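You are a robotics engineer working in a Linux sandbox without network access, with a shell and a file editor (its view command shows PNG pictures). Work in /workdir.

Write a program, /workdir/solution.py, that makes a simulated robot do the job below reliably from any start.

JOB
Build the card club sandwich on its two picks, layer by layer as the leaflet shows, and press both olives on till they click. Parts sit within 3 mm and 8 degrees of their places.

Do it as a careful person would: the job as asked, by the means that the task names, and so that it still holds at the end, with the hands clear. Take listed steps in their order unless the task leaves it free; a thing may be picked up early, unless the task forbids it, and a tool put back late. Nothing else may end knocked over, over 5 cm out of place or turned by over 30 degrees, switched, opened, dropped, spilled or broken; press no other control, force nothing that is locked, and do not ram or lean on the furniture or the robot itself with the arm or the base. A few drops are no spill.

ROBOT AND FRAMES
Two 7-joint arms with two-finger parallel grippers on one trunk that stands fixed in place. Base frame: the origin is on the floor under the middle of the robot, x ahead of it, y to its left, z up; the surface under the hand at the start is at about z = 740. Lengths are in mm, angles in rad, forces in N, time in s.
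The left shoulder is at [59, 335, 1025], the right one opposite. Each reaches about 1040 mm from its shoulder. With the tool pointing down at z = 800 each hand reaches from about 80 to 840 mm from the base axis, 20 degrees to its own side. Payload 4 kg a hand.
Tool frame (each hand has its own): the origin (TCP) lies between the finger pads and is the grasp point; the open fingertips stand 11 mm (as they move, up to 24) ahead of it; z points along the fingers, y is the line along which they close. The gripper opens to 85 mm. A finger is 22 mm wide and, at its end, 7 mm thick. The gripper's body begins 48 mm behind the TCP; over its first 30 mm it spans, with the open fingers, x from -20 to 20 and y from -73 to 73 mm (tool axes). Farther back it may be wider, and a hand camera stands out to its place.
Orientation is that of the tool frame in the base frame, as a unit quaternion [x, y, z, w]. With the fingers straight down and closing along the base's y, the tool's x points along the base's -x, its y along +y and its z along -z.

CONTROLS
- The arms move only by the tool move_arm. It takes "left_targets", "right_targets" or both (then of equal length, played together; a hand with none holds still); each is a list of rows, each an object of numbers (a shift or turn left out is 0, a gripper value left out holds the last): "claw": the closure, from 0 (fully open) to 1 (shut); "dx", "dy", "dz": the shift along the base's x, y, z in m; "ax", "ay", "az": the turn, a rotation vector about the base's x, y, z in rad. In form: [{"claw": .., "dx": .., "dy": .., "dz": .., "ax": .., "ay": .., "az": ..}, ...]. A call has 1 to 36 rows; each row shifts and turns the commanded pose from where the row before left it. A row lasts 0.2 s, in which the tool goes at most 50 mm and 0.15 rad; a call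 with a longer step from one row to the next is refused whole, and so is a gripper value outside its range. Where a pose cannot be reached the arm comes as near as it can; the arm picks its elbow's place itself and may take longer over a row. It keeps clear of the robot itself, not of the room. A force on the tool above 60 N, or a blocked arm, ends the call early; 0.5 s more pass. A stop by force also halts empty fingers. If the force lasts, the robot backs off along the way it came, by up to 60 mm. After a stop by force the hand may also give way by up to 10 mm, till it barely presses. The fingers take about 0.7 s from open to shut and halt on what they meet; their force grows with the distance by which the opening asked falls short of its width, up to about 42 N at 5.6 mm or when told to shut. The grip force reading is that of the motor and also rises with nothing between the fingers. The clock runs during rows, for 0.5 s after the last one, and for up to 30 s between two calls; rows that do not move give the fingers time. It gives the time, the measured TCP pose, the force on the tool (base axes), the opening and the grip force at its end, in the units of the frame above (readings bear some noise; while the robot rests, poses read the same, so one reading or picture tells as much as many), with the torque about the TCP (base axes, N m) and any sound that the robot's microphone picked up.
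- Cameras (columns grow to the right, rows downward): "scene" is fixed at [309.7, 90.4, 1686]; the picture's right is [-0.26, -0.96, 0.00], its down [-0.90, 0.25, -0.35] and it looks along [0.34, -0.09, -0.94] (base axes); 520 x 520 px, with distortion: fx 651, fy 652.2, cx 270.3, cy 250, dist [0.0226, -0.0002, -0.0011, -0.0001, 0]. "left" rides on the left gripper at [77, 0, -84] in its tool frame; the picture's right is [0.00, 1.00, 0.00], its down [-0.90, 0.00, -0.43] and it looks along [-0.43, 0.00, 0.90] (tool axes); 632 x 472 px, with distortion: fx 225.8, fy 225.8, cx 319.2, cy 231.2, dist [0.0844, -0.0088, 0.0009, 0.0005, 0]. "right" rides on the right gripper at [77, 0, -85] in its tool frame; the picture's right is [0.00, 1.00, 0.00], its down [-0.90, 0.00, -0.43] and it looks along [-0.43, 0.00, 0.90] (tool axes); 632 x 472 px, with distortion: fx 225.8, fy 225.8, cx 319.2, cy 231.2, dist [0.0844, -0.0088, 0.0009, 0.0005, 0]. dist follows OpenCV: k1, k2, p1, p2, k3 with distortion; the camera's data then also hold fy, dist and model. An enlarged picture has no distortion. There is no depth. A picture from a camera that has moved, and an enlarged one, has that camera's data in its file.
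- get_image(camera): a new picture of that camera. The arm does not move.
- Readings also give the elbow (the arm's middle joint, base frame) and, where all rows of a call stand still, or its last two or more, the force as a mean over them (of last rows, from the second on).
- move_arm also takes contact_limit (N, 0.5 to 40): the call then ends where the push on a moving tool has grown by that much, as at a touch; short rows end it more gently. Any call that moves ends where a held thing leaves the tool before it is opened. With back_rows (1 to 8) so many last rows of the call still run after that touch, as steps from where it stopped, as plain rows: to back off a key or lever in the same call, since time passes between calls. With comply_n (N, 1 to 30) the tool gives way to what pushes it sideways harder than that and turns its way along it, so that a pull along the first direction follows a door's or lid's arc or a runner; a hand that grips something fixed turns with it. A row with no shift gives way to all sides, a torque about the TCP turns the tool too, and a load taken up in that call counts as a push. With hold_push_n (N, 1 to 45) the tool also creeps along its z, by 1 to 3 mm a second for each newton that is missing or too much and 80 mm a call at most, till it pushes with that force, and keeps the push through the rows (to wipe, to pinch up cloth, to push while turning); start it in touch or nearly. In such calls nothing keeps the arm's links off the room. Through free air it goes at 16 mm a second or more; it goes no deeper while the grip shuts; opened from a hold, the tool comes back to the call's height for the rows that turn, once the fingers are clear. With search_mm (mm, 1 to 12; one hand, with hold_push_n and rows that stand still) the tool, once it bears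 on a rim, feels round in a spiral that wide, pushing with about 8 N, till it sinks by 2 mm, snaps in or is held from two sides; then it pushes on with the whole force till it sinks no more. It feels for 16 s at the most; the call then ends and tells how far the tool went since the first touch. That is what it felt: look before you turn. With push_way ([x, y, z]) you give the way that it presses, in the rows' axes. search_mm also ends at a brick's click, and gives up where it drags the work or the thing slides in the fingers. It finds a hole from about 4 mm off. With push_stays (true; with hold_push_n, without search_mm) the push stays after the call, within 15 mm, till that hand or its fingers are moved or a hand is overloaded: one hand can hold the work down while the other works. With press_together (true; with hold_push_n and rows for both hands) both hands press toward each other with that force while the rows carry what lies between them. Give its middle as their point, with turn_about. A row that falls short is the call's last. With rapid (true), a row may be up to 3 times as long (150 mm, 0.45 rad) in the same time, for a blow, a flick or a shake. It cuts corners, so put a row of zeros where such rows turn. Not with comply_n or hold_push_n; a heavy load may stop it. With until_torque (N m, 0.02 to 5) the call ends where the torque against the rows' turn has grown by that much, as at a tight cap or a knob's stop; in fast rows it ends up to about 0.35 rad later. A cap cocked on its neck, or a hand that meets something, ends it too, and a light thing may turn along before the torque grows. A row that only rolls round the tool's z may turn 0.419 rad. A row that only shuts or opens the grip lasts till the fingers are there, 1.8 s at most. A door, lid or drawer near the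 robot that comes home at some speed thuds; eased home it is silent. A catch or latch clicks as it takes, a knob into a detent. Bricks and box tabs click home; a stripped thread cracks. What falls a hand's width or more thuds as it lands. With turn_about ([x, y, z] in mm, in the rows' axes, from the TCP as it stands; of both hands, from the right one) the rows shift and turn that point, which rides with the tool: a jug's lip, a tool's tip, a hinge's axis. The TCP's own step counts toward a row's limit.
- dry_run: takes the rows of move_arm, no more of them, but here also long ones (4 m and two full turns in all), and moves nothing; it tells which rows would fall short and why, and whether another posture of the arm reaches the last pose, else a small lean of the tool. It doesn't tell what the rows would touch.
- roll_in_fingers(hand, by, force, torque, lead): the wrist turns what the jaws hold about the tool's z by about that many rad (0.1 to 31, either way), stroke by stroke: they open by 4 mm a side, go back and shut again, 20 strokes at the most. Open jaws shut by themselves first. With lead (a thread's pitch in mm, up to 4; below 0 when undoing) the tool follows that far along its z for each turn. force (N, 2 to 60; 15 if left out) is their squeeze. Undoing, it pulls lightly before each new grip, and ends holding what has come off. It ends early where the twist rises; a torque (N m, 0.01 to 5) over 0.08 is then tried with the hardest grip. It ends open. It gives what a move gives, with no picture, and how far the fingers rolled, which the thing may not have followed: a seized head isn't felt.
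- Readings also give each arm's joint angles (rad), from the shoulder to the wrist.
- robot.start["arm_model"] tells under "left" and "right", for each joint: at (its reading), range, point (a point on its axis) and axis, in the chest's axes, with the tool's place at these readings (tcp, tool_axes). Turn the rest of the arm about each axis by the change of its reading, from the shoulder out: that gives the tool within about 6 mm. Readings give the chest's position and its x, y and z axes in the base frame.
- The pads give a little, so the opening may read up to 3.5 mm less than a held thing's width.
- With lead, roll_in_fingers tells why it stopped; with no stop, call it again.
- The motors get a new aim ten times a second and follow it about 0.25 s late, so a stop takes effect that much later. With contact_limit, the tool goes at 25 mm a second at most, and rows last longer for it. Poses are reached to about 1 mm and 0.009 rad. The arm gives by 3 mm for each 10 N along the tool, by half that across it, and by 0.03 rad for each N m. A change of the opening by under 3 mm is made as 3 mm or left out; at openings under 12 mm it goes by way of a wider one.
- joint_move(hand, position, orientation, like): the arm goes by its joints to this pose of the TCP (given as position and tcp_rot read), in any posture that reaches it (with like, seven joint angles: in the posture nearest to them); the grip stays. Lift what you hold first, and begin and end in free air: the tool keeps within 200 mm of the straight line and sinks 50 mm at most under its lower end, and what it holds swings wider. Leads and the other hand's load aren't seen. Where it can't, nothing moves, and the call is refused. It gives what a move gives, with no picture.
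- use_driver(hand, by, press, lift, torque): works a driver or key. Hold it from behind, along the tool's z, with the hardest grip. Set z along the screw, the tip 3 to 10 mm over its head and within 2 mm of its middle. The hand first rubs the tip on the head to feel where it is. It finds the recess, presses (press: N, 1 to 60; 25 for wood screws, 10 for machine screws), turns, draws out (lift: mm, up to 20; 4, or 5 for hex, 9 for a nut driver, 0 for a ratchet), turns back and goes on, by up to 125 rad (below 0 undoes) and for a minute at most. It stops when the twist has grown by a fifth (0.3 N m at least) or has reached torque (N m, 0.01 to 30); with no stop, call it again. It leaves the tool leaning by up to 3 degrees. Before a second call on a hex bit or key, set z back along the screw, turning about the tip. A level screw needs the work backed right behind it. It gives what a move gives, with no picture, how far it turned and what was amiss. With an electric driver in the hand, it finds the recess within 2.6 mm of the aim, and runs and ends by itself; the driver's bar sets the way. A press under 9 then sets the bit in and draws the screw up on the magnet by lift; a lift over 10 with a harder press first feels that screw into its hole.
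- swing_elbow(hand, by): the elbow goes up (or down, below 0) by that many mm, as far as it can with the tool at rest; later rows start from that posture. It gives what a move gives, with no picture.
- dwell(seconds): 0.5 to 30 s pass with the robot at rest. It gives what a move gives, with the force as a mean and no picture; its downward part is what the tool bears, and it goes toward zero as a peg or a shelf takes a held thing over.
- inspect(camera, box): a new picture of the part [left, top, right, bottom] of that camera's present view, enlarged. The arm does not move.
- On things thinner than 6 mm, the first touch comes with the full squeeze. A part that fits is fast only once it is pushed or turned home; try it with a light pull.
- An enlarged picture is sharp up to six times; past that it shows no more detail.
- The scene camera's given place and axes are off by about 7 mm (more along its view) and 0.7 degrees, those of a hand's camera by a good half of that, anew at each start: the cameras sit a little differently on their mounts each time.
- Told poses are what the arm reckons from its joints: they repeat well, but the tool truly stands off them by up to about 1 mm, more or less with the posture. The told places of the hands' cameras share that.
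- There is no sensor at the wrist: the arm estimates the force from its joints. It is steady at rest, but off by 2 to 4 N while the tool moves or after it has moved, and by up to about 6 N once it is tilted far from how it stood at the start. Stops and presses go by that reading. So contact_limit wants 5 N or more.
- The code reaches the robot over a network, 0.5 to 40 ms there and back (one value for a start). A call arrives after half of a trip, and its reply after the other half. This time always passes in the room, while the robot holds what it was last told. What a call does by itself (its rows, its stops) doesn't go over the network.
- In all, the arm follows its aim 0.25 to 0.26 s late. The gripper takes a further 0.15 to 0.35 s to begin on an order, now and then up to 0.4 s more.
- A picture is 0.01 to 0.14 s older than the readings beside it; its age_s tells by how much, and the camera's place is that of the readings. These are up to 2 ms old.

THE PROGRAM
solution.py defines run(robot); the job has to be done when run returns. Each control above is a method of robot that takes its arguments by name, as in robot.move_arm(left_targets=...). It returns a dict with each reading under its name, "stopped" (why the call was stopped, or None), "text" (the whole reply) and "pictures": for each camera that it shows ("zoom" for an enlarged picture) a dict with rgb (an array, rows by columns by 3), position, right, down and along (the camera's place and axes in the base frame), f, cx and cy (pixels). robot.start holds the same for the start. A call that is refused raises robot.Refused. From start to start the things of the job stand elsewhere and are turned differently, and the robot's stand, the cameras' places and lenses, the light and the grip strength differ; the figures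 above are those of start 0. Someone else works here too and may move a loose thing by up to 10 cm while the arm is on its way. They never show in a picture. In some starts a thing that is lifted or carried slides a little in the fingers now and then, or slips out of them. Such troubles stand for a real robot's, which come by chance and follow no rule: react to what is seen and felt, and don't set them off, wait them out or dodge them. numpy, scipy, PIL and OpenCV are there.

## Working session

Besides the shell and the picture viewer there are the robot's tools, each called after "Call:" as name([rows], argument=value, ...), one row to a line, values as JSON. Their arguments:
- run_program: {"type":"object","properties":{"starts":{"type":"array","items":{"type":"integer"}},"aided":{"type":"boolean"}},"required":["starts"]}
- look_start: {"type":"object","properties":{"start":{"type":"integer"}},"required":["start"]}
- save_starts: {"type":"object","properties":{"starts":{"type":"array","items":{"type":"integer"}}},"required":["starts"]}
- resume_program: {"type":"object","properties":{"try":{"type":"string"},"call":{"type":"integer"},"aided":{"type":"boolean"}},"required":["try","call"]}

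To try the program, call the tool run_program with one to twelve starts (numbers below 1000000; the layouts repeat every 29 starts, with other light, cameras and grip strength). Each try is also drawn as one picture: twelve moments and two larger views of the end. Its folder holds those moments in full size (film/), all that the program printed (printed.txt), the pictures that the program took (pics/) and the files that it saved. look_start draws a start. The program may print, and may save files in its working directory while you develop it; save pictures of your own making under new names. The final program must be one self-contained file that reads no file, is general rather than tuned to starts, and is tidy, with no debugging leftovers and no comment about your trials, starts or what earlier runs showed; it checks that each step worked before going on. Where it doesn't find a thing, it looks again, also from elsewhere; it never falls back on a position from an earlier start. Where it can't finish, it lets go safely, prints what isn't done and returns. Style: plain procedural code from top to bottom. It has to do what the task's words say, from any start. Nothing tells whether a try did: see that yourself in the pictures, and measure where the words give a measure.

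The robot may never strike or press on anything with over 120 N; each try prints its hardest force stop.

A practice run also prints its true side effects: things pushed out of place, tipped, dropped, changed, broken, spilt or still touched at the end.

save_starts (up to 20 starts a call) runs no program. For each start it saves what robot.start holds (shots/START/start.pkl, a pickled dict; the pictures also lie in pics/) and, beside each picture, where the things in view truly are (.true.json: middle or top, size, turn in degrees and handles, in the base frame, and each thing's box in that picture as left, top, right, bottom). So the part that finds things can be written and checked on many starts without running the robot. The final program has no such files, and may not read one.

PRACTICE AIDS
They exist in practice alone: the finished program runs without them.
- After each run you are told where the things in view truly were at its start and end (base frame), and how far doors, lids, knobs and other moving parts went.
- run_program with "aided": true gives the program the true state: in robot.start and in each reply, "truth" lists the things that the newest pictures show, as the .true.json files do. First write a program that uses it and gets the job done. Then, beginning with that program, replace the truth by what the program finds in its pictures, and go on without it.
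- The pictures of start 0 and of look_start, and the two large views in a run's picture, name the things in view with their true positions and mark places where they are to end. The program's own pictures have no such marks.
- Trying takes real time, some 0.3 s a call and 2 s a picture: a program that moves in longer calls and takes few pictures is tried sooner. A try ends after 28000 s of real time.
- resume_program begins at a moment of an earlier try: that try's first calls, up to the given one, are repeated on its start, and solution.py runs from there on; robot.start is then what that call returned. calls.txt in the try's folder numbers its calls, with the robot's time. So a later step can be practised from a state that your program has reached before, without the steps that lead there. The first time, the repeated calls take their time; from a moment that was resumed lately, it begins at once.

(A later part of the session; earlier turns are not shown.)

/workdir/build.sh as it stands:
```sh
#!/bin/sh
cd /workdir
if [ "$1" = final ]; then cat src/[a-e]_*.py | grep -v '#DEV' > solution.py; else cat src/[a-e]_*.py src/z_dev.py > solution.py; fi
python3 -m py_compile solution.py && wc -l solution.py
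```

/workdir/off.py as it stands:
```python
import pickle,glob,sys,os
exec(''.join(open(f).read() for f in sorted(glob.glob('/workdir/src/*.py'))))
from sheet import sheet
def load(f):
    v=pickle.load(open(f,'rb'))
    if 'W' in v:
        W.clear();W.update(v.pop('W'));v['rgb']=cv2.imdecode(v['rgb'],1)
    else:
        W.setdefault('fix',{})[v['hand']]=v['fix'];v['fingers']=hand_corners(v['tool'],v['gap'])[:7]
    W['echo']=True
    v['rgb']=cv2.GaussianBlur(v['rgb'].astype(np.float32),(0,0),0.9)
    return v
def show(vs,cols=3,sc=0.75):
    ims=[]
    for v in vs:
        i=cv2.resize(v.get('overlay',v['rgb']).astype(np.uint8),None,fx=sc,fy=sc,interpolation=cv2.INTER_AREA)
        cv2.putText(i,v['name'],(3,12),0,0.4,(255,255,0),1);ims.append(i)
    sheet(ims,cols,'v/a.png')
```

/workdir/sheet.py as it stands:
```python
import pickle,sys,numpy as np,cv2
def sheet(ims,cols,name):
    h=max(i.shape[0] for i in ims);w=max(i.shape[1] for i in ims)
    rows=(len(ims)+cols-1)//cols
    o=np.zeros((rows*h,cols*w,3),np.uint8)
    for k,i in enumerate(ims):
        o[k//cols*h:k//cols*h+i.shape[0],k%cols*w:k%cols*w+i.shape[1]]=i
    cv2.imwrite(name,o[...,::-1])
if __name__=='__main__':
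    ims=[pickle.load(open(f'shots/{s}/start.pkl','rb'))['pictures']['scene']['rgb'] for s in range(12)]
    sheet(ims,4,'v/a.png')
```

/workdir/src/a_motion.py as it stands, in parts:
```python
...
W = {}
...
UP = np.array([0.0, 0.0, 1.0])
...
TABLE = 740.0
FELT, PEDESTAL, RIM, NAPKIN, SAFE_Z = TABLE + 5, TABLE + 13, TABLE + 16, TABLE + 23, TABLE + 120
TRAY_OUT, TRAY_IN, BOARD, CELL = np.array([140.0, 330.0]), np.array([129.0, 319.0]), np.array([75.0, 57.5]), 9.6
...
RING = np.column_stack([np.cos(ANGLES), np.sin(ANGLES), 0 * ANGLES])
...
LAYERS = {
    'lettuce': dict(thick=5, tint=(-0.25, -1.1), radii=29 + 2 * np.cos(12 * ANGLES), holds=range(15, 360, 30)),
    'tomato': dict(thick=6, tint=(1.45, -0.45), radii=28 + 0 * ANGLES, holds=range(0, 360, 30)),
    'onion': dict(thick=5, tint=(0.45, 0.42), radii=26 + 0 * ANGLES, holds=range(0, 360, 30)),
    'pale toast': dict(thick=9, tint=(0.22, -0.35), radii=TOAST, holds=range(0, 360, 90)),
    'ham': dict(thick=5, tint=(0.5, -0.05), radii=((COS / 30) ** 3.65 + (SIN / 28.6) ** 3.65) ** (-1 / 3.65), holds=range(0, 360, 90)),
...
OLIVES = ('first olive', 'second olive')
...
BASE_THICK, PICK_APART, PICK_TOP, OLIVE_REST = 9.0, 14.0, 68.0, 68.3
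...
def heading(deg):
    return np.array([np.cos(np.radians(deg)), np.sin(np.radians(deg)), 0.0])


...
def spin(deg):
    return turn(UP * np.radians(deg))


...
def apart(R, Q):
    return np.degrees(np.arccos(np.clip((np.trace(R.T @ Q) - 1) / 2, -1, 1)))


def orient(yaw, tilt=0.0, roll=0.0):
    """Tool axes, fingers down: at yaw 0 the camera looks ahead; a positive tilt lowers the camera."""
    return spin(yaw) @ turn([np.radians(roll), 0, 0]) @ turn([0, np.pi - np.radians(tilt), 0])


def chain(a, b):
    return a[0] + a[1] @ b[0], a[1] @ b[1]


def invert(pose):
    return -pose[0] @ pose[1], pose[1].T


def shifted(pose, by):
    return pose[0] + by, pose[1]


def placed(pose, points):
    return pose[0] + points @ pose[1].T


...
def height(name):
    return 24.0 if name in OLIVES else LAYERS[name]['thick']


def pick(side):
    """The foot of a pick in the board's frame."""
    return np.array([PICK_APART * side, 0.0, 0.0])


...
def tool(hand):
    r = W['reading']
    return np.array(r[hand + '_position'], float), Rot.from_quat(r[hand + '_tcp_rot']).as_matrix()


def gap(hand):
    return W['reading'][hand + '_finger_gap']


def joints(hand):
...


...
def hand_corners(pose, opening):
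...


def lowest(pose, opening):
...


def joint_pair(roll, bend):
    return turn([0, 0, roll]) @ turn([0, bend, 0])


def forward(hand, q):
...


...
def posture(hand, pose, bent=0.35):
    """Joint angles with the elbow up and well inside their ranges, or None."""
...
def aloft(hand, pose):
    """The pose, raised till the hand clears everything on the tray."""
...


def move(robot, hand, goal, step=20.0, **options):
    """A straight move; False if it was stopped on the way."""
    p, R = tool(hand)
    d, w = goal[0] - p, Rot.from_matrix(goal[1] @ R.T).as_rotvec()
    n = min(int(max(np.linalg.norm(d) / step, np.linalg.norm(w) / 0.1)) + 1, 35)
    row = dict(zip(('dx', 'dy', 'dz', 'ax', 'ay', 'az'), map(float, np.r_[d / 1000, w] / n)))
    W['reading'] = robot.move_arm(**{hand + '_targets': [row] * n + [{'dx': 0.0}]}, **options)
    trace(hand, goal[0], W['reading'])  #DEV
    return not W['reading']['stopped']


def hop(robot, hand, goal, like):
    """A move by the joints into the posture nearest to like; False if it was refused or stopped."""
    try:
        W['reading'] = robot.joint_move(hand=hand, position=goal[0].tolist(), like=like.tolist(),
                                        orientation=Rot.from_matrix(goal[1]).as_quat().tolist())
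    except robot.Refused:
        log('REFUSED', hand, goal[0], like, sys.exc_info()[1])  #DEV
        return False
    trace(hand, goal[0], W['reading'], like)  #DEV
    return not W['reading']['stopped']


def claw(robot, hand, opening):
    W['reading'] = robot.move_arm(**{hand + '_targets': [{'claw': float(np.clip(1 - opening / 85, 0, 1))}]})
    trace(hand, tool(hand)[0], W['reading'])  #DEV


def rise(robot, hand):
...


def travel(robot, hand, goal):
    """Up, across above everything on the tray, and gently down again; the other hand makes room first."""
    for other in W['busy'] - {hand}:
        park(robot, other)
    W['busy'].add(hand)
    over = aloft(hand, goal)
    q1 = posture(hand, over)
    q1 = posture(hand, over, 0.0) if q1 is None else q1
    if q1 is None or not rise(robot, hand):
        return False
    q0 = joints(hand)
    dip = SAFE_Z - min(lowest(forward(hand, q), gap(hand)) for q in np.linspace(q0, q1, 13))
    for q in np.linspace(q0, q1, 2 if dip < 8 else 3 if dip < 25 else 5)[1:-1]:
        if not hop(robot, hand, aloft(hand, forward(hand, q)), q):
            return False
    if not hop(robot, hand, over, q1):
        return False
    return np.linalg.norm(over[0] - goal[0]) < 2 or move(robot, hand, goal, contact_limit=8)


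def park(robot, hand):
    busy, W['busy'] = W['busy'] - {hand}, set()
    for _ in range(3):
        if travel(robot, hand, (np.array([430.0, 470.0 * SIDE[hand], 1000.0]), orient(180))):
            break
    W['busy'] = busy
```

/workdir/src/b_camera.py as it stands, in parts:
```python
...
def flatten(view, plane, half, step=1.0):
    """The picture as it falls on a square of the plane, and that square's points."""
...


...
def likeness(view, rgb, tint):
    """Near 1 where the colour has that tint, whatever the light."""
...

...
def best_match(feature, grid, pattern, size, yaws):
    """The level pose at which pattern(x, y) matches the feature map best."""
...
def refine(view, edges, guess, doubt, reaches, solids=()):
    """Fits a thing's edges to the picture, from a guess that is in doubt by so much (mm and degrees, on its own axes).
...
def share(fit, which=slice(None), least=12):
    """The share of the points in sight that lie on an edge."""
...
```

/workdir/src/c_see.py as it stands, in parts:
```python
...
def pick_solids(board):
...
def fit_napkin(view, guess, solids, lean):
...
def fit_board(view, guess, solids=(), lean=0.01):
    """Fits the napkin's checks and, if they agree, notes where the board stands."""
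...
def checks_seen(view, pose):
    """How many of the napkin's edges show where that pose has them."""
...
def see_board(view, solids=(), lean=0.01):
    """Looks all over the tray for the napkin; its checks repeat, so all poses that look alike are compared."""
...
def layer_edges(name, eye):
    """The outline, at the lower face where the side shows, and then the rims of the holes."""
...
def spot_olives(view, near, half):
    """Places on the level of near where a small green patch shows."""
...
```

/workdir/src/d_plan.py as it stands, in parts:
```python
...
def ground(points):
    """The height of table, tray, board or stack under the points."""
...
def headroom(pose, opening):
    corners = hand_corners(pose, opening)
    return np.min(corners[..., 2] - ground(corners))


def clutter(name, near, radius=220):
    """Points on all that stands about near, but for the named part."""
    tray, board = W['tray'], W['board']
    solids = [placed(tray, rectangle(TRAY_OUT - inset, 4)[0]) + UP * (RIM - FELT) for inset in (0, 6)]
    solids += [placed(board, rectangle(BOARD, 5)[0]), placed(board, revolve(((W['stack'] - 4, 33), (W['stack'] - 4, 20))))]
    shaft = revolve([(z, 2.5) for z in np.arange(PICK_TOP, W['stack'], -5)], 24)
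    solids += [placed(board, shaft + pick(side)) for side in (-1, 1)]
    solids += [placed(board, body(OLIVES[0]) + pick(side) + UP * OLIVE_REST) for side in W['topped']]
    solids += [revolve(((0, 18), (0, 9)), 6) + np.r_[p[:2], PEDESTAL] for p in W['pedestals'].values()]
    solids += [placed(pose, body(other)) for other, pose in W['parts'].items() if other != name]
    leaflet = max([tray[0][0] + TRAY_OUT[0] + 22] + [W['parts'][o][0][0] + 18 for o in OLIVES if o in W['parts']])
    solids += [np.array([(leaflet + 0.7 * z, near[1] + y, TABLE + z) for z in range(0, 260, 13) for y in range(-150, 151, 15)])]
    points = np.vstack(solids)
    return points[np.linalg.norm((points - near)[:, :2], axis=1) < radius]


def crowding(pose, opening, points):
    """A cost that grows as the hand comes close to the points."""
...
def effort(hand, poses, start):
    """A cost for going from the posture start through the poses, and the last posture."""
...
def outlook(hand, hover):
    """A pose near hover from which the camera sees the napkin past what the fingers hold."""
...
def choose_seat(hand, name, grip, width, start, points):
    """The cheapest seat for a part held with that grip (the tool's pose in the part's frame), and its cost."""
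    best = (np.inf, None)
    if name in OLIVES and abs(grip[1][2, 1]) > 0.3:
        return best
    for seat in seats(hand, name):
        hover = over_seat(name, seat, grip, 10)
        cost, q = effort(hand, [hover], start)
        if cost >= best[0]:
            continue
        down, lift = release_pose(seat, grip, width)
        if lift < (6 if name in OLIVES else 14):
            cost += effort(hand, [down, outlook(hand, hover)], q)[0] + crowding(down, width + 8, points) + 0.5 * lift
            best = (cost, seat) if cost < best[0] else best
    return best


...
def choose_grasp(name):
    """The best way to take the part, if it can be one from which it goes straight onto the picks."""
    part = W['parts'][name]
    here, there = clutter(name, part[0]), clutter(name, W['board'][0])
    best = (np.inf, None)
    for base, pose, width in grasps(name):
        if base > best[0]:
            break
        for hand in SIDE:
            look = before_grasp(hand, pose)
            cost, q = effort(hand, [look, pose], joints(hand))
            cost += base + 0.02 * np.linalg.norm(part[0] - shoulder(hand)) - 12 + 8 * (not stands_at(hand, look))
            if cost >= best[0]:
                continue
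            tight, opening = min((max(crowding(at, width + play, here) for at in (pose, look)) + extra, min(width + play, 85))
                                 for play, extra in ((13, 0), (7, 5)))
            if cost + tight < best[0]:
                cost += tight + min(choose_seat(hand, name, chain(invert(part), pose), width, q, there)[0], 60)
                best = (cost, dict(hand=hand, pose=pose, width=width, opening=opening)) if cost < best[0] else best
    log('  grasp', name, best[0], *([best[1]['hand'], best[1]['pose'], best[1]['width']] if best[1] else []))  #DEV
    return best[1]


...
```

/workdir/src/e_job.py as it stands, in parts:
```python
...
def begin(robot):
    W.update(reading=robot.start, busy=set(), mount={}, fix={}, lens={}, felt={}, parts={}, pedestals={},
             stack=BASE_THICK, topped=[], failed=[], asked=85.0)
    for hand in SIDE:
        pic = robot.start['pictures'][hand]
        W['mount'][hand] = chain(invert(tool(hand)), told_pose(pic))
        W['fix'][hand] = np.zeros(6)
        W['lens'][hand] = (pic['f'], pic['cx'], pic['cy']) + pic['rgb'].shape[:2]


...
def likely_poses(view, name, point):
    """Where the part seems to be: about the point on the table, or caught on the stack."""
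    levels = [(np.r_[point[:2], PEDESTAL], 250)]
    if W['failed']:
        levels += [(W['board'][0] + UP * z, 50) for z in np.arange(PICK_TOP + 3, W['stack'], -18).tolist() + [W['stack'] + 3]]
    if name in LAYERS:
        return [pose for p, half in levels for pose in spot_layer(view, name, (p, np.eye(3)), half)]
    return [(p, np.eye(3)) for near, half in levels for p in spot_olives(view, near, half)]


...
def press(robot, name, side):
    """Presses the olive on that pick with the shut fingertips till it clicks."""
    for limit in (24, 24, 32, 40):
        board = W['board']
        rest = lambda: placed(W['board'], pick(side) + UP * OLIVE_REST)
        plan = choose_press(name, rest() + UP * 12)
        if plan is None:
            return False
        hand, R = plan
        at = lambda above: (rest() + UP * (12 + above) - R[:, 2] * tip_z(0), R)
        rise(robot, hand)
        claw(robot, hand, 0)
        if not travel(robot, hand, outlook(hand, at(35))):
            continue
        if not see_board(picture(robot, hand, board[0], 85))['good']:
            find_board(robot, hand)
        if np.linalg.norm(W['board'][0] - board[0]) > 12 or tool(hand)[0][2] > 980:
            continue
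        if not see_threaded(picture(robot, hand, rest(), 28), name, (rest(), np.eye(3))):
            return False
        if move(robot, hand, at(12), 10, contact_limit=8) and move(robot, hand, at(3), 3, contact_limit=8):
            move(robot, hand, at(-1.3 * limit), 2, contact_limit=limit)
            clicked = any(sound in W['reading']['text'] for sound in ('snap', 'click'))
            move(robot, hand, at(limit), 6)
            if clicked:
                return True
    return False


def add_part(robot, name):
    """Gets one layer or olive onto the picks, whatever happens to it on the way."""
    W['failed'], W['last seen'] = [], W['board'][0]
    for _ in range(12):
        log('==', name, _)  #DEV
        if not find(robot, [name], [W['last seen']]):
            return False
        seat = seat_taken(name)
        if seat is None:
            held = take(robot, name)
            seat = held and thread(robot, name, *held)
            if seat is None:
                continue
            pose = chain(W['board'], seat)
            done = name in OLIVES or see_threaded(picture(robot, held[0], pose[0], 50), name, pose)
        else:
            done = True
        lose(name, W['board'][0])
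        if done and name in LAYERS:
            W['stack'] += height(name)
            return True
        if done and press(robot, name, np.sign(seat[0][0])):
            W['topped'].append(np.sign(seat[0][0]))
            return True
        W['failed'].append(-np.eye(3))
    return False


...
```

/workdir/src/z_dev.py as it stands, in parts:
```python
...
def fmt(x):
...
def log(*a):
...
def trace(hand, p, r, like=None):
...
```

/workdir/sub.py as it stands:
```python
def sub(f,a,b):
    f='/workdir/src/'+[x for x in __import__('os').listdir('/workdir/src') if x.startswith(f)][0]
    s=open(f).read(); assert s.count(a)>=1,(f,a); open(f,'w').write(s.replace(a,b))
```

```bash
cd /workdir && cat > ed.py <<'EOF'
from sub import sub
# napkin
sub('c_','''    """Light and dark of the gingham that shows round the bottom toast."""
    far = np.maximum(np.abs(x), np.abs(y))
    return (1 - np.floor(x / CELL + 5) % 2 - np.floor(5 - y / CELL) % 2) * ((far > 3 * CELL) & (far < 5 * CELL))
''','''    """The light and dark stripes that cross the gingham's border round the bottom toast."""
    stripes = (0.5 - np.floor(x / CELL + 5) % 2) * (np.abs(y) > 3 * CELL) + (0.5 - np.floor(5 - y / CELL) % 2) * (np.abs(x) > 3 * CELL)
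    return stripes * (np.maximum(np.abs(x), np.abs(y)) < 5 * CELL)
''')
sub('c_','''    """Looks all over the tray for the napkin; its checks repeat, so all poses that look alike are compared."""
    rgb, grid = flatten(view, (np.r_[W['tray'][0][:2], NAPKIN], np.eye(3)), 320, 1.6)
    light = np.log(rgb[..., 1] + 10)
    on_tray = (np.abs(placed(invert(W['tray']), grid)[..., :2]) < TRAY_OUT + 15).all(2)
    feature = np.clip(light - cv2.blur(light, (12, 12)), -0.4, 0.4) * on_tray
    rough = fit_napkin(view, best_match(feature, grid, napkin_pattern, 68, range(0, 360, 5)), solids, lean)['pose']
    alike = [chain(rough, (CELL * np.array([x, y, 0.0]), spin(yaw))) for x in range(-3, 4) for y in range(-3, 4) for yaw in range(0, 360, 90)]
    return fit_board(view, max(alike, key=lambda pose: checks_seen(view, pose)), solids, lean)
''','''    """Looks for the napkin where it was, then all over the tray; its checks repeat, so poses that look alike are compared."""
    rough = fit_napkin(view, W['board'], solids, lean) if 'board' in W else None
    if rough is None or share(rough, least=40) < 0.7:
        rgb, grid = flatten(view, (np.r_[W['tray'][0][:2], NAPKIN], np.eye(3)), 320, 1.6)
        light = np.log(rgb[..., 1] + 10)
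        on_tray = (np.abs(placed(invert(W['tray']), grid)[..., :2]) < TRAY_OUT + 15).all(2)
        feature = np.clip(light - cv2.blur(light, (12, 12)), -0.3, 0.3) * on_tray
        rough = fit_napkin(view, best_match(feature, grid, napkin_pattern, 68, range(0, 180, 3)), solids, lean)
    steps = [CELL * np.array([x, y, 0.0]) for x in range(-4, 5) for y in range(-4, 5)]
    alike = [chain(rough['pose'], (step, spin(yaw))) for step in steps for yaw in range(0, 360, 90)]
    return fit_board(view, max(alike, key=lambda pose: checks_seen(view, pose)), solids, lean)
''')
sub('c_','''def napkin_edges(eye):''','''@functools.cache
def napkin_edges():''')
sub('c_','napkin_edges(None)','napkin_edges()')
sub('c_','refine(view, napkin_edges, guess','refine(view, lambda eye: napkin_edges(), guess')
sub('a_','import cv2\n','import functools\n\nimport cv2\n')
# olives
sub('c_','''    shows = (eye[2] > 12) | (cap[:, 2] > 12.8) & (eye[2] > -0.2 * np.linalg.norm(eye))
    points, tangents = np.vstack([points, cap[shows]]), np.vstack([tangents, round_cap[shows]])
    return points, tangents, None
''','''    shows = (eye[2] > 12) | (cap[:, 2] > 12.3) & (eye[2] > -0.2 * np.linalg.norm(eye))
    return np.vstack([points, cap[shows]]), np.vstack([tangents, round_cap[shows]]), None
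''')
sub('c_','''def match_olive(view, near, axes, doubt):
    """How well, and in which pose, an olive shows close to near with its cap along one of the axes."""''','''def fit_olive(view, guess, doubt):
    fit = refine(view, olive_edges, guess, doubt, (1.5, 1, 0.6))
    return share(fit, least=45), fit['pose']


def match_olive(view, near, reach, axes, doubt):
    """How well, and in which pose, an olive shows within reach of near with its cap along one of the axes."""''')
sub('c_','''    best = (-np.inf, None, None)
    for axis in axes:''','''    best, close = (-np.inf, None, None), np.linalg.norm(grid - near[0], axis=2) < reach
    for axis in axes:''')
sub('c_','''        score = cv2.filter2D(green - 0.3, -1, flesh * (1 - cap)) + 2 * cv2.filter2D(red - 0.15, -1, cap)
''','''        score = (cv2.filter2D(green - 0.3, -1, flesh * (1 - cap)) + 2 * cv2.filter2D(red - 0.15, -1, cap) + 1e4) * close - 1e4
''')
sub('c_','''    fit = refine(view, olive_edges, best[1:], doubt, (2.5, 1.5, 1, 0.6))
    log('    olive', round(best[0]), round(share(fit, least=40), 2))  #DEV
    return share(fit, least=40) * (best[0] > 250), fit['pose']
''','''    quality, pose = fit_olive(view, refine(view, olive_edges, best[1:], doubt, (2.5,))['pose'], doubt)
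    log('    olive', round(best[0]), round(quality, 2))  #DEV
    return quality * (best[0] > 150), pose
''')
sub('c_','''match_olive(view, near, [heading(a) for a in range(0, 360, 15)] + [UP], (4, 4, 4, 8, 8, 1))
    if quality < 0.5:''','''match_olive(view, near, 14, [heading(a) for a in range(0, 360, 15)] + [UP], (4, 4, 4, 8, 8, 1))
    if quality < 0.62:''')
sub('c_','''    best = match_olive(view, near, [near[1][:, 2]], (2, 2, 2, 6, 6, 1))
    if best[0] < 0.8:
        axes = [near[1] @ orient(yaw, tilt)[:, 2] for tilt in range(10, 180, 16) for yaw in range(0, 360, 20)]
        quality, pose = match_olive(view, near, axes, (3, 3, 3, 12, 12, 1))
        best = (quality, pose) if quality > best[0] + 0.07 else best
    return best[1] if best[0] > 0.5 else None
''','''    best = fit_olive(view, near, (1.5, 1.5, 1.5, 5, 5, 1))
    if best[0] < 0.85:
        axes = [near[1] @ orient(yaw, tilt)[:, 2] for tilt in range(10, 180, 16) for yaw in range(0, 360, 20)]
        quality, pose = match_olive(view, near, 8, axes, (2, 2, 2, 12, 12, 1))
        best = (quality, pose) if quality > best[0] + 0.07 else best
    return best[1] if best[0] > 0.55 else None
''')
sub('c_','''    if name in OLIVES:
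        quality, found = match_olive(view, pose, [pose[1][:, 2]], (1.5, 1.5, 1.5, 5, 5, 1))
    else:
        fit = refine(view, lambda eye: layer_edges(name, eye), pose, (4, 4, 4, 6, 6, 4), (3, 2, 1), pick_solids(W['board']))
        face = flatten(view, shifted(pose, pose[1][:, 2] * height(name) / 2), 17)[0]
        quality, found = share(fit, slice(len(RING)), 40) * (likeness(view, face, LAYERS[name]['tint']).mean() > 0.3), fit['pose']
    log('    threaded', name, round(quality, 2), found[0] - pose[0], apart(found[1], pose[1]))  #DEV
    return quality > 0.45 and np.linalg.norm(found[0] - pose[0]) < 3 and apart(found[1], pose[1]) < (15 if name in OLIVES else 7)
''','''    for reach in (1.2, 3):
        if name in OLIVES:
            fit = refine(view, olive_edges, pose, (1, 1, 1, 4, 4, 1), (reach, 1, 0.6))
            quality = share(fit, least=45)
        else:
            fit = refine(view, lambda eye: layer_edges(name, eye), pose, (1, 1, 1, 1.5, 1.5, 1.5), (reach, 1, 1), pick_solids(W['board']))
            face = flatten(view, shifted(pose, pose[1][:, 2] * height(name) / 2), 17)[0]
            quality = share(fit, slice(len(RING)), 40) * (likeness(view, face, LAYERS[name]['tint']).mean() > 0.3)
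        log('    threaded', name, round(quality, 2), fit['pose'][0] - pose[0], apart(fit['pose'][1], pose[1]))  #DEV
        if quality > 0.6 and np.linalg.norm(fit['pose'][0] - pose[0]) < 3 and apart(fit['pose'][1], pose[1]) < (15 if name in OLIVES else 6):
            return True
    return False
''')
EOF
python3 ed.py; cat > t4.py <<'EOF'
exec(open('off.py').read())
import time,re
note=lambda *a:None
bad=0;n=0
for f in sorted(glob.glob('runs/015*/v*_thread.pkl')+glob.glob('runs/015*/v*_press.pkl')+glob.glob('runs/015*/v00[1-7]*.pkl')):
    v=load(f)
    if v['f']>1000 and 'press' in f: continue
    if 'tray' not in W: continue
    b=W.pop('board',None)
    fit=see_board(v,lean=1.0 if int(v['name'][1:4])<15 else 0.01);n+=1
    if not fit['good'] or np.linalg.norm(W['board'][0]-b[0])>7: print(f,fit['good'],fit['hit'].sum(),fit['seen'].sum(),fmt(fit['pose']),fmt(b))
print(n)
EOF
time python3 t4.py | cut -c1-200
```

```text
runs/015_start0/v005_calibrate.pkl True 156 156 [635.8, -14.9, 764.8] yaw -149.9 z [0.01, -0.0, 1.0] [680.5, -50.4, 764.8] yaw -147.3 z [0.0, 0.0, 1.0]
runs/015_start1/v006_calibrate.pkl True 164 164 [673.3, 18.5, 768.4] yaw -62.9 z [-0.0, -0.01, 1.0] [677.5, 12.7, 767.4] yaw -63.6 z [0.0, 0.0, 1.0]
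runs/015_start13/v007_calibrate.pkl False 23 163 [646.0, -36.8, 762.1] yaw 75.7 z [0.0, -0.0, 1.0] [643.4, -38.6, 760.9] yaw -90.5 z [0.0, 0.0, 1.0]
runs/015_start13/v073_thread.pkl False 2 16 [660.1, -112.2, 762.4] yaw 3.1 z [-0.0, 0.0, 1.0] [647.3, -40.1, 762.6] yaw -89.7 z [0.0, 0.0, 1.0]
runs/015_start13/v076_thread.pkl False 31 100 [647.0, -75.1, 759.0] yaw -90.5 z [0.0, -0.0, 1.0] [647.3, -40.3, 762.1] yaw -89.2 z [0.0, 0.0, 1.0]
runs/015_start13/v079_thread.pkl False 0 16 [660.1, -112.2, 763.0] yaw 2.5 z [0.0, 0.0, 1.0] [646.8, -40.1, 762.0] yaw -89.2 z [0.0, 0.0, 1.0]
runs/015_start13/v082_thread.pkl False 8 35 [638.1, -113.2, 763.4] yaw 90.5 z [0.0, 0.0, 1.0] [647.3, -40.0, 761.8] yaw -89.2 z [0.0, 0.0, 1.0]
runs/015_start13/v105_thread.pkl False 14 103 [647.7, -39.6, 762.6] yaw 76.7 z [-0.0, -0.0, 1.0] [647.5, -39.1, 761.9] yaw -89.6 z [0.0, 0.0, 1.0]
runs/015_start2/v034_thread.pkl False 148 171 [694.6, 10.8, 763.5] yaw -89.6 z [-0.0, 0.0, 1.0] [694.9, 11.4, 763.0] yaw -89.9 z [0.0, 0.0, 1.0]
runs/015_start2/v058_thread.pkl False 104 124 [695.4, 10.3, 763.6] yaw -89.7 z [-0.0, 0.0, 1.0] [695.2, 10.9, 763.1] yaw -89.9 z [0.0, 0.0, 1.0]
runs/015_start2/v079_thread.pkl False 16 105 [695.3, 10.7, 762.5] yaw 76.3 z [-0.0, 0.0, 1.0] [695.6, 10.7, 763.2] yaw -89.9 z [0.0, 0.0, 1.0]
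runs/015_start2/v082_thread.pkl False 13 110 [695.9, 10.8, 762.3] yaw 103.9 z [-0.0, 0.0, 1.0] [696.1, 10.9, 763.0] yaw -89.9 z [0.0, 0.0, 1.0]
runs/015_start3/v003_calibrate.pkl True 165 165 [670.2, -37.7, 757.7] yaw -18.6 z [-0.0, 0.0, 1.0] [678.2, -37.7, 760.5] yaw -18.5 z [0.0, 0.0, 1.0]
runs/015_start3/v004_calibrate.pkl True 178 178 [677.1, -35.9, 760.2] yaw -18.5 z [0.0, 0.0, 1.0] [670.2, -37.7, 757.7] yaw -18.6 z [0.0, 0.0, 1.0]
runs/015_start3/v028_thread.pkl False 150 174 [672.7, -39.9, 762.8] yaw -18.9 z [-0.0, -0.0, 1.0] [673.6, -40.2, 763.2] yaw -18.9 z [0.0, 0.0, 1.0]
runs/015_start3/v046_thread.pkl False 132 153 [673.6, -41.0, 763.9] yaw -18.9 z [-0.0, 0.0, 1.0] [673.5, -40.4, 763.0] yaw -18.8 z [0.0, 0.0, 1.0]
runs/015_start3/v064_thread.pkl False 19 107 [674.1, -41.4, 765.1] yaw 174.4 z [0.0, 0.0, 1.0] [673.5, -41.4, 764.2] yaw -18.8 z [0.0, 0.0, 1.0]
runs/015_start5/v034_thread.pkl False 20 166 [644.1, 10.7, 764.2] yaw 104.6 z [0.0, 0.0, 1.0] [644.2, 10.8, 763.6] yaw -90.0 z [0.0, 0.0, 1.0]
runs/015_start5/v046_thread.pkl False 120 145 [643.9, 10.3, 764.3] yaw -89.2 z [-0.0, -0.0, 1.0] [644.2, 10.9, 763.8] yaw -90.0 z [0.0, 0.0, 1.0]
runs/015_start5/v066_thread.pkl False 17 104 [645.2, 11.3, 765.5] yaw 77.7 z [0.0, 0.0, 1.0] [644.3, 10.5, 764.4] yaw -89.3 z [0.0, 0.0, 1.0]
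runs/015_start5/v077_press.pkl False 17 106 [643.2, 12.5, 762.7] yaw 104.1 z [0.0, -0.0, 1.0] [644.0, 11.3, 763.4] yaw -90.2 z [0.0, 0.0, 1.0]
runs/015_start5/v081_thread.pkl False 33 93 [643.6, -22.7, 759.2] yaw -90.0 z [0.0, -0.0, 1.0] [643.4, 12.5, 763.8] yaw -89.8 z [0.0, 0.0, 1.0]
126
real	1m17.551s
user	1m17.175s
sys	0m0.636s
```

```bash
cd /workdir && sed -i 's/napkin_pattern, 68, range(0, 180, 3))/napkin_pattern, 68, range(0, 360, 4))/' src/c_see.py && sed -i "s/if not fit\['good'\] or np.linalg.norm(W\['board'\]\[0\]-b\[0\])>7/if share(fit)<0.75 or np.linalg.norm(fit['pose'][0]-b[0])>7/" t4.py && time python3 t4.py | cut -c1-200
```

```text
runs/015_start0/v005_calibrate.pkl True 156 156 [635.8, -14.9, 764.8] yaw -149.9 z [0.01, -0.0, 1.0] [680.5, -50.4, 764.8] yaw -147.3 z [0.0, 0.0, 1.0]
runs/015_start1/v006_calibrate.pkl True 164 164 [673.3, 18.5, 768.4] yaw -62.9 z [-0.0, -0.01, 1.0] [677.5, 12.7, 767.4] yaw -63.6 z [0.0, 0.0, 1.0]
runs/015_start3/v003_calibrate.pkl True 164 164 [670.2, -37.7, 757.7] yaw -18.6 z [-0.0, 0.0, 1.0] [678.2, -37.7, 760.5] yaw -18.5 z [0.0, 0.0, 1.0]
runs/015_start3/v004_calibrate.pkl True 178 178 [677.1, -35.9, 760.2] yaw -18.5 z [0.0, 0.0, 1.0] [670.2, -37.7, 757.7] yaw -18.6 z [0.0, 0.0, 1.0]
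126
real	1m57.528s
user	1m57.097s
sys	0m0.671s
```

```bash
cd /workdir && cat > ed.py <<'EOF'
from sub import sub
s=open('src/a_motion.py').read()
a=s.index('def hop(');b=s.index('def claw(')
s=s[:a]+s[b:]
a=s.index('def travel(');b=s.index('def park(')
s=s[:a]+'''def cross(robot, hand, goal, like, splits=3):
    """A move by the joints into the posture nearest to like, in halves where the hand would dip or swing out."""
    path = [forward(hand, q) for q in np.linspace(joints(hand), like, 9)]
    path = [shifted(pose, by) for pose, by in zip(path, np.linspace(tool(hand)[0] - path[0][0], goal[0] - path[-1][0], 9))]
    if splits == 0 or all(lowest(pose, gap(hand)) > SAFE_Z - 10 and overreach(pose, gap(hand)) < 0 for pose in path[1:-1]):
        try:
            W['reading'] = robot.joint_move(hand=hand, position=goal[0].tolist(), like=like.tolist(),
                                            orientation=Rot.from_matrix(goal[1]).as_quat().tolist())
            trace(hand, goal[0], W['reading'], like)  #DEV
            return not W['reading']['stopped']
        except robot.Refused:
            log('REFUSED', hand, goal[0], like, joints(hand), sys.exc_info()[1])  #DEV
            if splits == 0:
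                return move(robot, hand, goal)
    via = aloft(hand, shifted(path[4], UP * 10))
    via = shifted(via, (-max(overreach(via, gap(hand)) + 20, 0), 0, 0))
    return cross(robot, hand, via, (joints(hand) + like) / 2, splits - 1) and cross(robot, hand, goal, like, splits - 1)


def travel(robot, hand, goal):
    """Up, across above everything on the tray, and gently down again; the other hand makes room first."""
    for other in W['busy'] - {hand}:
        park(robot, other)
    W['busy'].add(hand)
    over = aloft(hand, goal)
    like = posture(hand, over)
    like = posture(hand, over, 0.0) if like is None else like
    if like is None:  #DEV
        log('NO POSTURE', hand, over)  #DEV
    if like is None or not rise(robot, hand) or not cross(robot, hand, over, like):
        return False
    return np.linalg.norm(over[0] - goal[0]) < 2 or move(robot, hand, goal, contact_limit=8)


'''+s[b:]
open('src/a_motion.py','w').write(s)
sub('a_','''def joint_pair(''','''def leaflet_x(z):
    """How near the leaflet, which leans back behind the tray, may be at that height."""
    return W['tray'][0][0] + TRAY_OUT[0] + 22 + 0.7 * (z - TABLE)


def overreach(pose, opening):
    corners = hand_corners(pose, opening)
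    return np.max(corners[..., 0] - leaflet_x(corners[..., 2]))


def joint_pair(''')
sub('a_','''    trace(hand, goal[0], W['reading'])  #DEV
    return not''','''    trace(hand, goal[0], W['reading'])  #DEV
    W['clicked'] |= any(sound in W['reading']['text'] for sound in ('snap', 'click'))
    return not''')
sub('d_','''    leaflet = max([tray[0][0] + TRAY_OUT[0] + 22] + [W['parts'][o][0][0] + 18 for o in OLIVES if o in W['parts']])
    solids += [np.array([(leaflet + 0.7 * z, near[1] + y, TABLE + z) for z in range(0, 260, 13) for y in range(-150, 151, 15)])]
''','''    behind = max([0.0] + [W['parts'][o][0][0] + 18 - leaflet_x(TABLE) for o in OLIVES if o in W['parts']])
    solids += [np.array([(leaflet_x(z) + behind, near[1] + y, z) for z in TABLE + np.arange(0, 260, 13) for y in range(-150, 151, 15)])]
''')
sub('d_','''    corners = hand_corners(pose, opening)
    return np.min(corners[..., 2] - ground(corners))
''','''    """How far the hand may sink: its fingers to the ground, its camera and wrist to well above the tray."""
    corners = hand_corners(pose, opening)
    return min(np.min(corners[..., 2] - ground(corners)), corners[7:, :, 2].min() - NAPKIN - 8)
''')
sub('d_','''            cost += effort(hand, [down, outlook(hand, hover)], q)[0] + crowding(down, width + 8, points) + 0.5 * lift
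''','''            cost += effort(hand, [down, aloft(hand, hover), outlook(hand, hover)], q)[0] + crowding(down, width + 8, points)
            cost += 0.5 * lift + 20 * max(down[1][2, 2] + 0.2, 0)
''')
sub('d_','effort(hand, [look, pose], joints(hand))','effort(hand, [aloft(hand, look), look, pose], joints(hand))')
sub('e_','''             stack=BASE_THICK, topped=[], failed=[], asked=85.0)''','''             tray=(np.array([640.0, 0.0, FELT]), np.eye(3)), stack=BASE_THICK, topped=[], failed=[], asked=85.0, clicked=False)''')
sub('c_','match_olive(view, near, 14,','match_olive(view, near, 10,')
sub('e_','''    return [(p, np.eye(3)) for near, half in levels for p in spot_olives(view, near, half)]
''','''    on_picks = [placed(W['board'], pick(side) + UP * OLIVE_REST) for side in (-1, 1) if W['failed']]
    return [(p, np.eye(3)) for p in on_picks + [p for near, half in levels for p in spot_olives(view, near, half)]]
''')
sub('e_','''            move(robot, hand, at(-1.3 * limit), 2, contact_limit=limit)
            clicked = any(sound in W['reading']['text'] for sound in ('snap', 'click'))
            move(robot, hand, at(limit), 6)
            if clicked:
                return True
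''','''            move(robot, hand, at(-1.3 * limit), 2, contact_limit=limit)
            move(robot, hand, at(limit), 6)
        if W['clicked']:
            return True
''')
sub('e_',"W['failed'], W['last seen'] = [], W['board'][0]","W['failed'], W['last seen'], W['clicked'] = [], W['board'][0], False")
EOF
python3 ed.py; sed -i 's/calibrated|LOST/calibrated .* [0-9]+\\.[0-9]+ *$|NO POSTURE|leant|LOST/; ' rep.py; cat > rep.py <<'EOF'
import sys,glob,re
for pat in sys.argv[1:]:
  for d in sorted(glob.glob('runs/'+pat+'*')):
    try: L=open(d+'/trace.txt').read().split('\n')
    except: continue
    print('#####',d,[l.split()[-1] for l in L if l.startswith('calibrated')])
    v=''
    for l in L:
        if l.startswith('  view'): v=l.split()[1][:4]
        m=re.search(r'held .* change (\[.*\]) (\S+)',l)
        big=m and (max(map(abs,eval(m.group(1))))>2.5 or float(m.group(2))>6)
        if 'heard: snap' in l and 'leant' not in l: continue
        if big or l.startswith('==') and not l.endswith(' 0') or re.search('NO POST|leant|LOST|set down|REFUSED|NOT SEEN|STOP|heard',l):
            l=re.sub(r' j \[.*?\] dq','dq',l);l=re.sub(r'stopped in row (\d+) \(.*?\): ','',l)
            if 'set down' in l: l=l.split('[')[0]
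            print(v,l[:210])
EOF
./build.sh; grep -h -o "heard[^|]*" runs/01[45]*/trace.txt | sort | uniq -c
```

```text
1259 solution.py
     13 heard: snap 
```

Call:
run_program(starts=[1,13,6,7,8,9,10,11])

```text
start 1: the program ran to its end; ended at 560 s after 345 calls; force stops 0; side effects: none; picture: runs/016_start1/film.png
truly, at the start (base frame, mm): sandwich board with two picks middle [677.0, 16.0, 788.0], turned -63.0 degrees; card lettuce leaf middle [756.0, -232.0, 755.0], turned -82.0 degrees; card tomato round middle [649.0, 168.0, 756.0], turned -102.0 degrees; card onion round middle [650.0, -132.0, 755.0], turned -75.0 degrees; pale card toast middle [753.0, 268.0, 757.0], turned -96.0 degrees; thick card ham middle [651.0, -232.0, 755.0], turned -80.0 degrees; thick card cheese middle [754.0, 168.0, 755.0], turned -104.0 degrees; seeded card toast middle [648.0, 268.0, 757.0], turned -85.0 degrees; wooden olive middle [796.0, -24.0, 754.0], turned -25.0 degrees; wooden olive middle [737.0, -172.0, 754.0], turned 99.0 degrees; sandwich project tray middle [695.0, 18.0, 748.0], turned -90.0 degrees
truly, at the end (base frame, mm): sandwich board with two picks middle [677.0, 17.0, 788.0], turned -63.0 degrees; card lettuce leaf middle [677.0, 17.0, 774.0], turned -63.0 degrees; card tomato round middle [677.0, 17.0, 780.0], turned -64.0 degrees; card onion round middle [677.0, 16.0, 785.0], turned -63.0 degrees; pale card toast middle [676.0, 17.0, 792.0], turned -63.0 degrees; thick card ham middle [677.0, 17.0, 799.0], turned -64.0 degrees; thick card cheese middle [677.0, 17.0, 804.0], turned -63.0 degrees; seeded card toast middle [677.0, 17.0, 811.0], turned -64.0 degrees; wooden olive middle [670.0, 29.0, 830.0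], turned 132.0 degrees; wooden olive middle [683.0, 4.0, 830.0], turned -52.0 degrees
The sandwich is built and both olives have clicked.

start 13: the program ran to its end; ended at 487 s after 285 calls; force stops 0; side effects: none; picture: runs/016_start13/film.png
truly, at the start (base frame, mm): sandwich board with two picks middle [645.0, -40.0, 788.0], turned -90.0 degrees; card lettuce leaf middle [705.0, -290.0, 755.0], turned -82.0 degrees; card tomato round middle [600.0, 110.0, 756.0], turned -102.0 degrees; card onion round middle [600.0, -190.0, 755.0], turned -75.0 degrees; pale card toast middle [705.0, 210.0, 757.0], turned -96.0 degrees; thick card ham middle [600.0, -290.0, 755.0], turned -80.0 degrees; thick card cheese middle [705.0, 110.0, 755.0], turned -104.0 degrees; seeded card toast middle [600.0, 210.0, 757.0], turned -85.0 degrees; wooden olive middle [798.0, -165.0, 749.0], turned -28.0 degrees; wooden olive middle [753.0, -213.0, 754.0], turned -155.0 degrees; sandwich project tray middle [645.0, -40.0, 748.0], turned -90.0 degrees
truly, at the end (base frame, mm): sandwich board with two picks middle [646.0, -39.0, 788.0], turned -90.0 degrees; card lettuce leaf middle [647.0, -39.0, 774.0], turned -90.0 degrees; card tomato round middle [646.0, -39.0, 780.0], turned -90.0 degrees; card onion round middle [647.0, -39.0, 785.0], turned -90.0 degrees; pale card toast middle [646.0, -39.0, 792.0], turned -91.0 degrees; thick card ham middle [646.0, -39.0, 799.0], turned -91.0 degrees; thick card cheese middle [646.0, -39.0, 804.0], turned -91.0 degrees; seeded card toast middle [646.0, -39.0, 811.0], turned -91.0 degrees; wooden olive middle [646.0, -53.0, 830.0], turned -60.0 degrees; wooden olive middle [646.0, -25.0, 830.0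], turned 149.0 degrees
The sandwich is built and both olives have clicked.

start 6: the program ran to its end; ended at 459 s after 279 calls; force stops 0; side effects: none; picture: runs/016_start6/film.png
truly, at the start (base frame, mm): sandwich board with two picks middle [620.0, -162.0, 788.0], turned -100.0 degrees; card lettuce leaf middle [711.0, -416.0, 755.0], turned -81.0 degrees; card tomato round middle [602.0, -17.0, 756.0], turned -101.0 degrees; card onion round middle [605.0, -317.0, 755.0], turned -74.0 degrees; pale card toast middle [706.0, 84.0, 757.0], turned -95.0 degrees; thick card ham middle [606.0, -417.0, 755.0], turned -79.0 degrees; thick card cheese middle [707.0, -16.0, 755.0], turned -103.0 degrees; seeded card toast middle [601.0, 83.0, 757.0], turned -84.0 degrees; wooden olive middle [762.0, -295.0, 754.0], turned -110.0 degrees; wooden olive middle [773.0, -346.0, 754.0], turned 116.0 degrees; sandwich project tray middle [648.0, -167.0, 748.0], turned -89.0 degrees
truly, at the end (base frame, mm): sandwich board with two picks middle [620.0, -162.0, 788.0], turned -100.0 degrees; card lettuce leaf middle [620.0, -162.0, 774.0], turned -101.0 degrees; card tomato round middle [620.0, -162.0, 780.0], turned -101.0 degrees; card onion round middle [620.0, -162.0, 785.0], turned -100.0 degrees; pale card toast middle [620.0, -162.0, 792.0], turned -100.0 degrees; thick card ham middle [620.0, -162.0, 799.0], turned -100.0 degrees; thick card cheese middle [620.0, -162.0, 804.0], turned -99.0 degrees; seeded card toast middle [620.0, -162.0, 811.0], turned -101.0 degrees; wooden olive middle [618.0, -176.0, 830.0], turned -71.0 degrees; wooden olive middle [623.0, -148.0, 830.0], turned -103.0 degrees
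The sandwich is built and both olives have clicked.

start 7: the program ran to its end; ended at 527 s after 302 calls; force stops 0; side effects: none; picture: runs/016_start7/film.png
truly, at the start (base frame, mm): sandwich board with two picks middle [618.0, -59.0, 788.0], turned 83.0 degrees; card lettuce leaf middle [705.0, -290.0, 755.0], turned -82.0 degrees; card tomato round middle [600.0, 110.0, 756.0], turned -102.0 degrees; card onion round middle [600.0, -190.0, 755.0], turned -75.0 degrees; pale card toast middle [705.0, 210.0, 757.0], turned -96.0 degrees; thick card ham middle [600.0, -290.0, 755.0], turned -80.0 degrees; thick card cheese middle [705.0, 110.0, 755.0], turned -104.0 degrees; seeded card toast middle [600.0, 210.0, 757.0], turned -85.0 degrees; wooden olive middle [766.0, -174.0, 754.0], turned 136.0 degrees; wooden olive middle [722.0, -222.0, 754.0], turned -105.0 degrees; sandwich project tray middle [645.0, -40.0, 748.0], turned -90.0 degrees
truly, at the end (base frame, mm): sandwich board with two picks middle [620.0, -59.0, 788.0], turned 83.0 degrees; card lettuce leaf middle [620.0, -59.0, 774.0], turned -97.0 degrees; card tomato round middle [620.0, -59.0, 780.0], turned -97.0 degrees; card onion round middle [620.0, -59.0, 785.0], turned -98.0 degrees; pale card toast middle [620.0, -59.0, 792.0], turned -98.0 degrees; thick card ham middle [620.0, -59.0, 799.0], turned -97.0 degrees; thick card cheese middle [620.0, -59.0, 804.0], turned -97.0 degrees; seeded card toast middle [619.0, -60.0, 811.0], turned -97.0 degrees; wooden olive middle [622.0, -45.0, 830.0], turned 112.0 degrees; wooden olive middle [618.0, -73.0, 830.0], turned -113.0 degrees
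The sandwich is built and both olives have clicked.

start 8: the program ran to its end; ended at 434 s after 254 calls; force stops 0; side effects: none; picture: runs/016_start8/film.png
truly, at the start (base frame, mm): sandwich board with two picks middle [676.0, -57.0, 788.0], turned -16.0 degrees; card lettuce leaf middle [705.0, -290.0, 755.0], turned -82.0 degrees; card tomato round middle [600.0, 110.0, 756.0], turned -102.0 degrees; card onion round middle [600.0, -190.0, 755.0], turned -75.0 degrees; pale card toast middle [705.0, 210.0, 757.0], turned -96.0 degrees; thick card ham middle [600.0, -290.0, 755.0], turned -80.0 degrees; thick card cheese middle [705.0, 110.0, 755.0], turned -104.0 degrees; seeded card toast middle [600.0, 210.0, 757.0], turned -85.0 degrees; wooden olive middle [692.0, -161.0, 754.0], turned -122.0 degrees; wooden olive middle [710.0, -220.0, 757.0], turned 90.0 degrees; sandwich project tray middle [645.0, -40.0, 748.0], turned -90.0 degrees; club sandwich leaflet middle [929.0, -87.0, 873.0], turned -90.0 degrees
truly, at the end (base frame, mm): sandwich board with two picks middle [675.0, -58.0, 788.0], turned -17.0 degrees; card lettuce leaf middle [675.0, -58.0, 774.0], turned -17.0 degrees; card tomato round middle [676.0, -58.0, 780.0], turned 163.0 degrees; card onion round middle [676.0, -58.0, 785.0], turned -16.0 degrees; pale card toast middle [675.0, -58.0, 792.0], turned -17.0 degrees; thick card ham middle [676.0, -58.0, 799.0], turned -17.0 degrees; thick card cheese middle [675.0, -58.0, 804.0], turned 163.0 degrees; seeded card toast middle [675.0, -58.0, 811.0], turned -17.0 degrees; wooden olive middle [689.0, -62.0, 830.0], turned -108.0 degrees; wooden olive middle [662.0, -54.0, 830.0], turned 104.0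 degrees
The sandwich is built and both olives have clicked.

start 9: the program ran to its end; ended at 520 s after 295 calls; force stops 0; side effects: none; picture: runs/016_start9/film.png
truly, at the start (base frame, mm): sandwich board with two picks middle [674.0, 5.0, 788.0], turned 77.0 degrees; card lettuce leaf middle [705.0, -240.0, 755.0], turned -82.0 degrees; card tomato round middle [600.0, 160.0, 756.0], turned -102.0 degrees; card onion round middle [600.0, -140.0, 755.0], turned -75.0 degrees; pale card toast middle [705.0, 260.0, 757.0], turned -96.0 degrees; thick card ham middle [600.0, -240.0, 755.0], turned -80.0 degrees; thick card cheese middle [705.0, 160.0, 755.0], turned -104.0 degrees; seeded card toast middle [600.0, 260.0, 757.0], turned -85.0 degrees; wooden olive middle [803.0, -77.0, 749.0], turned 75.0 degrees; wooden olive middle [710.0, -170.0, 757.0], turned 90.0 degrees; sandwich project tray middle [645.0, 10.0, 748.0], turned -90.0 degrees; club sandwich leaflet middle [935.0, -15.0, 873.0], turned -89.0 degrees
truly, at the end (base frame, mm): sandwich board with two picks middle [674.0, 5.0, 788.0], turned 77.0 degrees; card lettuce leaf middle [674.0, 4.0, 774.0], turned -103.0 degrees; card tomato round middle [674.0, 5.0, 780.0], turned -103.0 degrees; card onion round middle [674.0, 5.0, 785.0], turned -103.0 degrees; pale card toast middle [674.0, 4.0, 792.0], turned -103.0 degrees; thick card ham middle [674.0, 5.0, 799.0], turned -103.0 degrees; thick card cheese middle [674.0, 4.0, 804.0], turned -103.0 degrees; seeded card toast middle [674.0, 5.0, 811.0], turned -103.0 degrees; wooden olive middle [671.0, -9.0, 830.0], turned -28.0 degrees; wooden olive middle [677.0, 18.0, 830.0], turned 122.0 degrees
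The sandwich is built and both olives have clicked.

start 10: the program ran to its end; ended at 459 s after 263 calls; force stops 0; side effects: none; picture: runs/016_start10/film.png
truly, at the start (base frame, mm): sandwich board with two picks middle [653.0, -15.0, 788.0], turned -13.0 degrees; card lettuce leaf middle [711.0, -284.0, 755.0], turned -81.0 degrees; card tomato round middle [599.0, 114.0, 756.0], turned -101.0 degrees; card onion round middle [604.0, -186.0, 755.0], turned -74.0 degrees; pale card toast middle [702.0, 216.0, 757.0], turned -95.0 degrees; thick card ham middle [606.0, -286.0, 755.0], turned -79.0 degrees; thick card cheese middle [704.0, 116.0, 755.0], turned -103.0 degrees; seeded card toast middle [597.0, 214.0, 757.0], turned -84.0 degrees; wooden olive middle [723.0, -133.0, 754.0], turned -83.0 degrees; wooden olive middle [747.0, -184.0, 754.0], turned 147.0 degrees; sandwich project tray middle [646.0, -35.0, 748.0], turned -89.0 degrees
truly, at the end (base frame, mm): sandwich board with two picks middle [653.0, -11.0, 788.0], turned -13.0 degrees; card lettuce leaf middle [653.0, -12.0, 774.0], turned -13.0 degrees; card tomato round middle [653.0, -11.0, 780.0], turned -13.0 degrees; card onion round middle [653.0, -11.0, 785.0], turned -13.0 degrees; pale card toast middle [653.0, -11.0, 792.0], turned -13.0 degrees; thick card ham middle [653.0, -11.0, 799.0], turned -13.0 degrees; thick card cheese middle [654.0, -11.0, 804.0], turned 167.0 degrees; seeded card toast middle [653.0, -11.0, 811.0], turned -13.0 degrees; wooden olive middle [639.0, -8.0, 830.0], turned 122.0 degrees; wooden olive middle [667.0, -15.0, 830.0], turned -72.0 degrees
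The sandwich is built and both olives have clicked.

start 11: the program ran to its end; ended at 472 s after 277 calls; force stops 0; side effects: none; picture: runs/016_start11/film.png
truly, at the start (base frame, mm): sandwich board with two picks middle [693.0, -9.0, 788.0], turned -90.0 degrees; card lettuce leaf middle [753.0, -259.0, 755.0], turned -82.0 degrees; card tomato round middle [648.0, 141.0, 756.0], turned -102.0 degrees; card onion round middle [648.0, -159.0, 755.0], turned -75.0 degrees; pale card toast middle [753.0, 241.0, 757.0], turned -96.0 degrees; thick card ham middle [648.0, -259.0, 755.0], turned -80.0 degrees; thick card cheese middle [753.0, 141.0, 755.0], turned -104.0 degrees; seeded card toast middle [648.0, 241.0, 757.0], turned -85.0 degrees; wooden olive middle [804.0, -144.0, 754.0], turned 7.0 degrees; wooden olive middle [722.0, -178.0, 754.0], turned 112.0 degrees; sandwich project tray middle [693.0, -9.0, 748.0], turned -90.0 degrees
truly, at the end (base frame, mm): sandwich board with two picks middle [693.0, -7.0, 788.0], turned -90.0 degrees; card lettuce leaf middle [693.0, -6.0, 774.0], turned -90.0 degrees; card tomato round middle [693.0, -7.0, 780.0], turned -90.0 degrees; card onion round middle [693.0, -7.0, 785.0], turned -90.0 degrees; pale card toast middle [693.0, -7.0, 792.0], turned -91.0 degrees; thick card ham middle [693.0, -6.0, 799.0], turned -91.0 degrees; thick card cheese middle [694.0, -7.0, 804.0], turned -90.0 degrees; seeded card toast middle [693.0, -6.0, 811.0], turned -89.0 degrees; wooden olive middle [693.0, 7.0, 830.0], turned -77.0 degrees; wooden olive middle [693.0, -21.0, 830.0], turned -107.0 degrees
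The sandwich is built and both olives have clicked.
```

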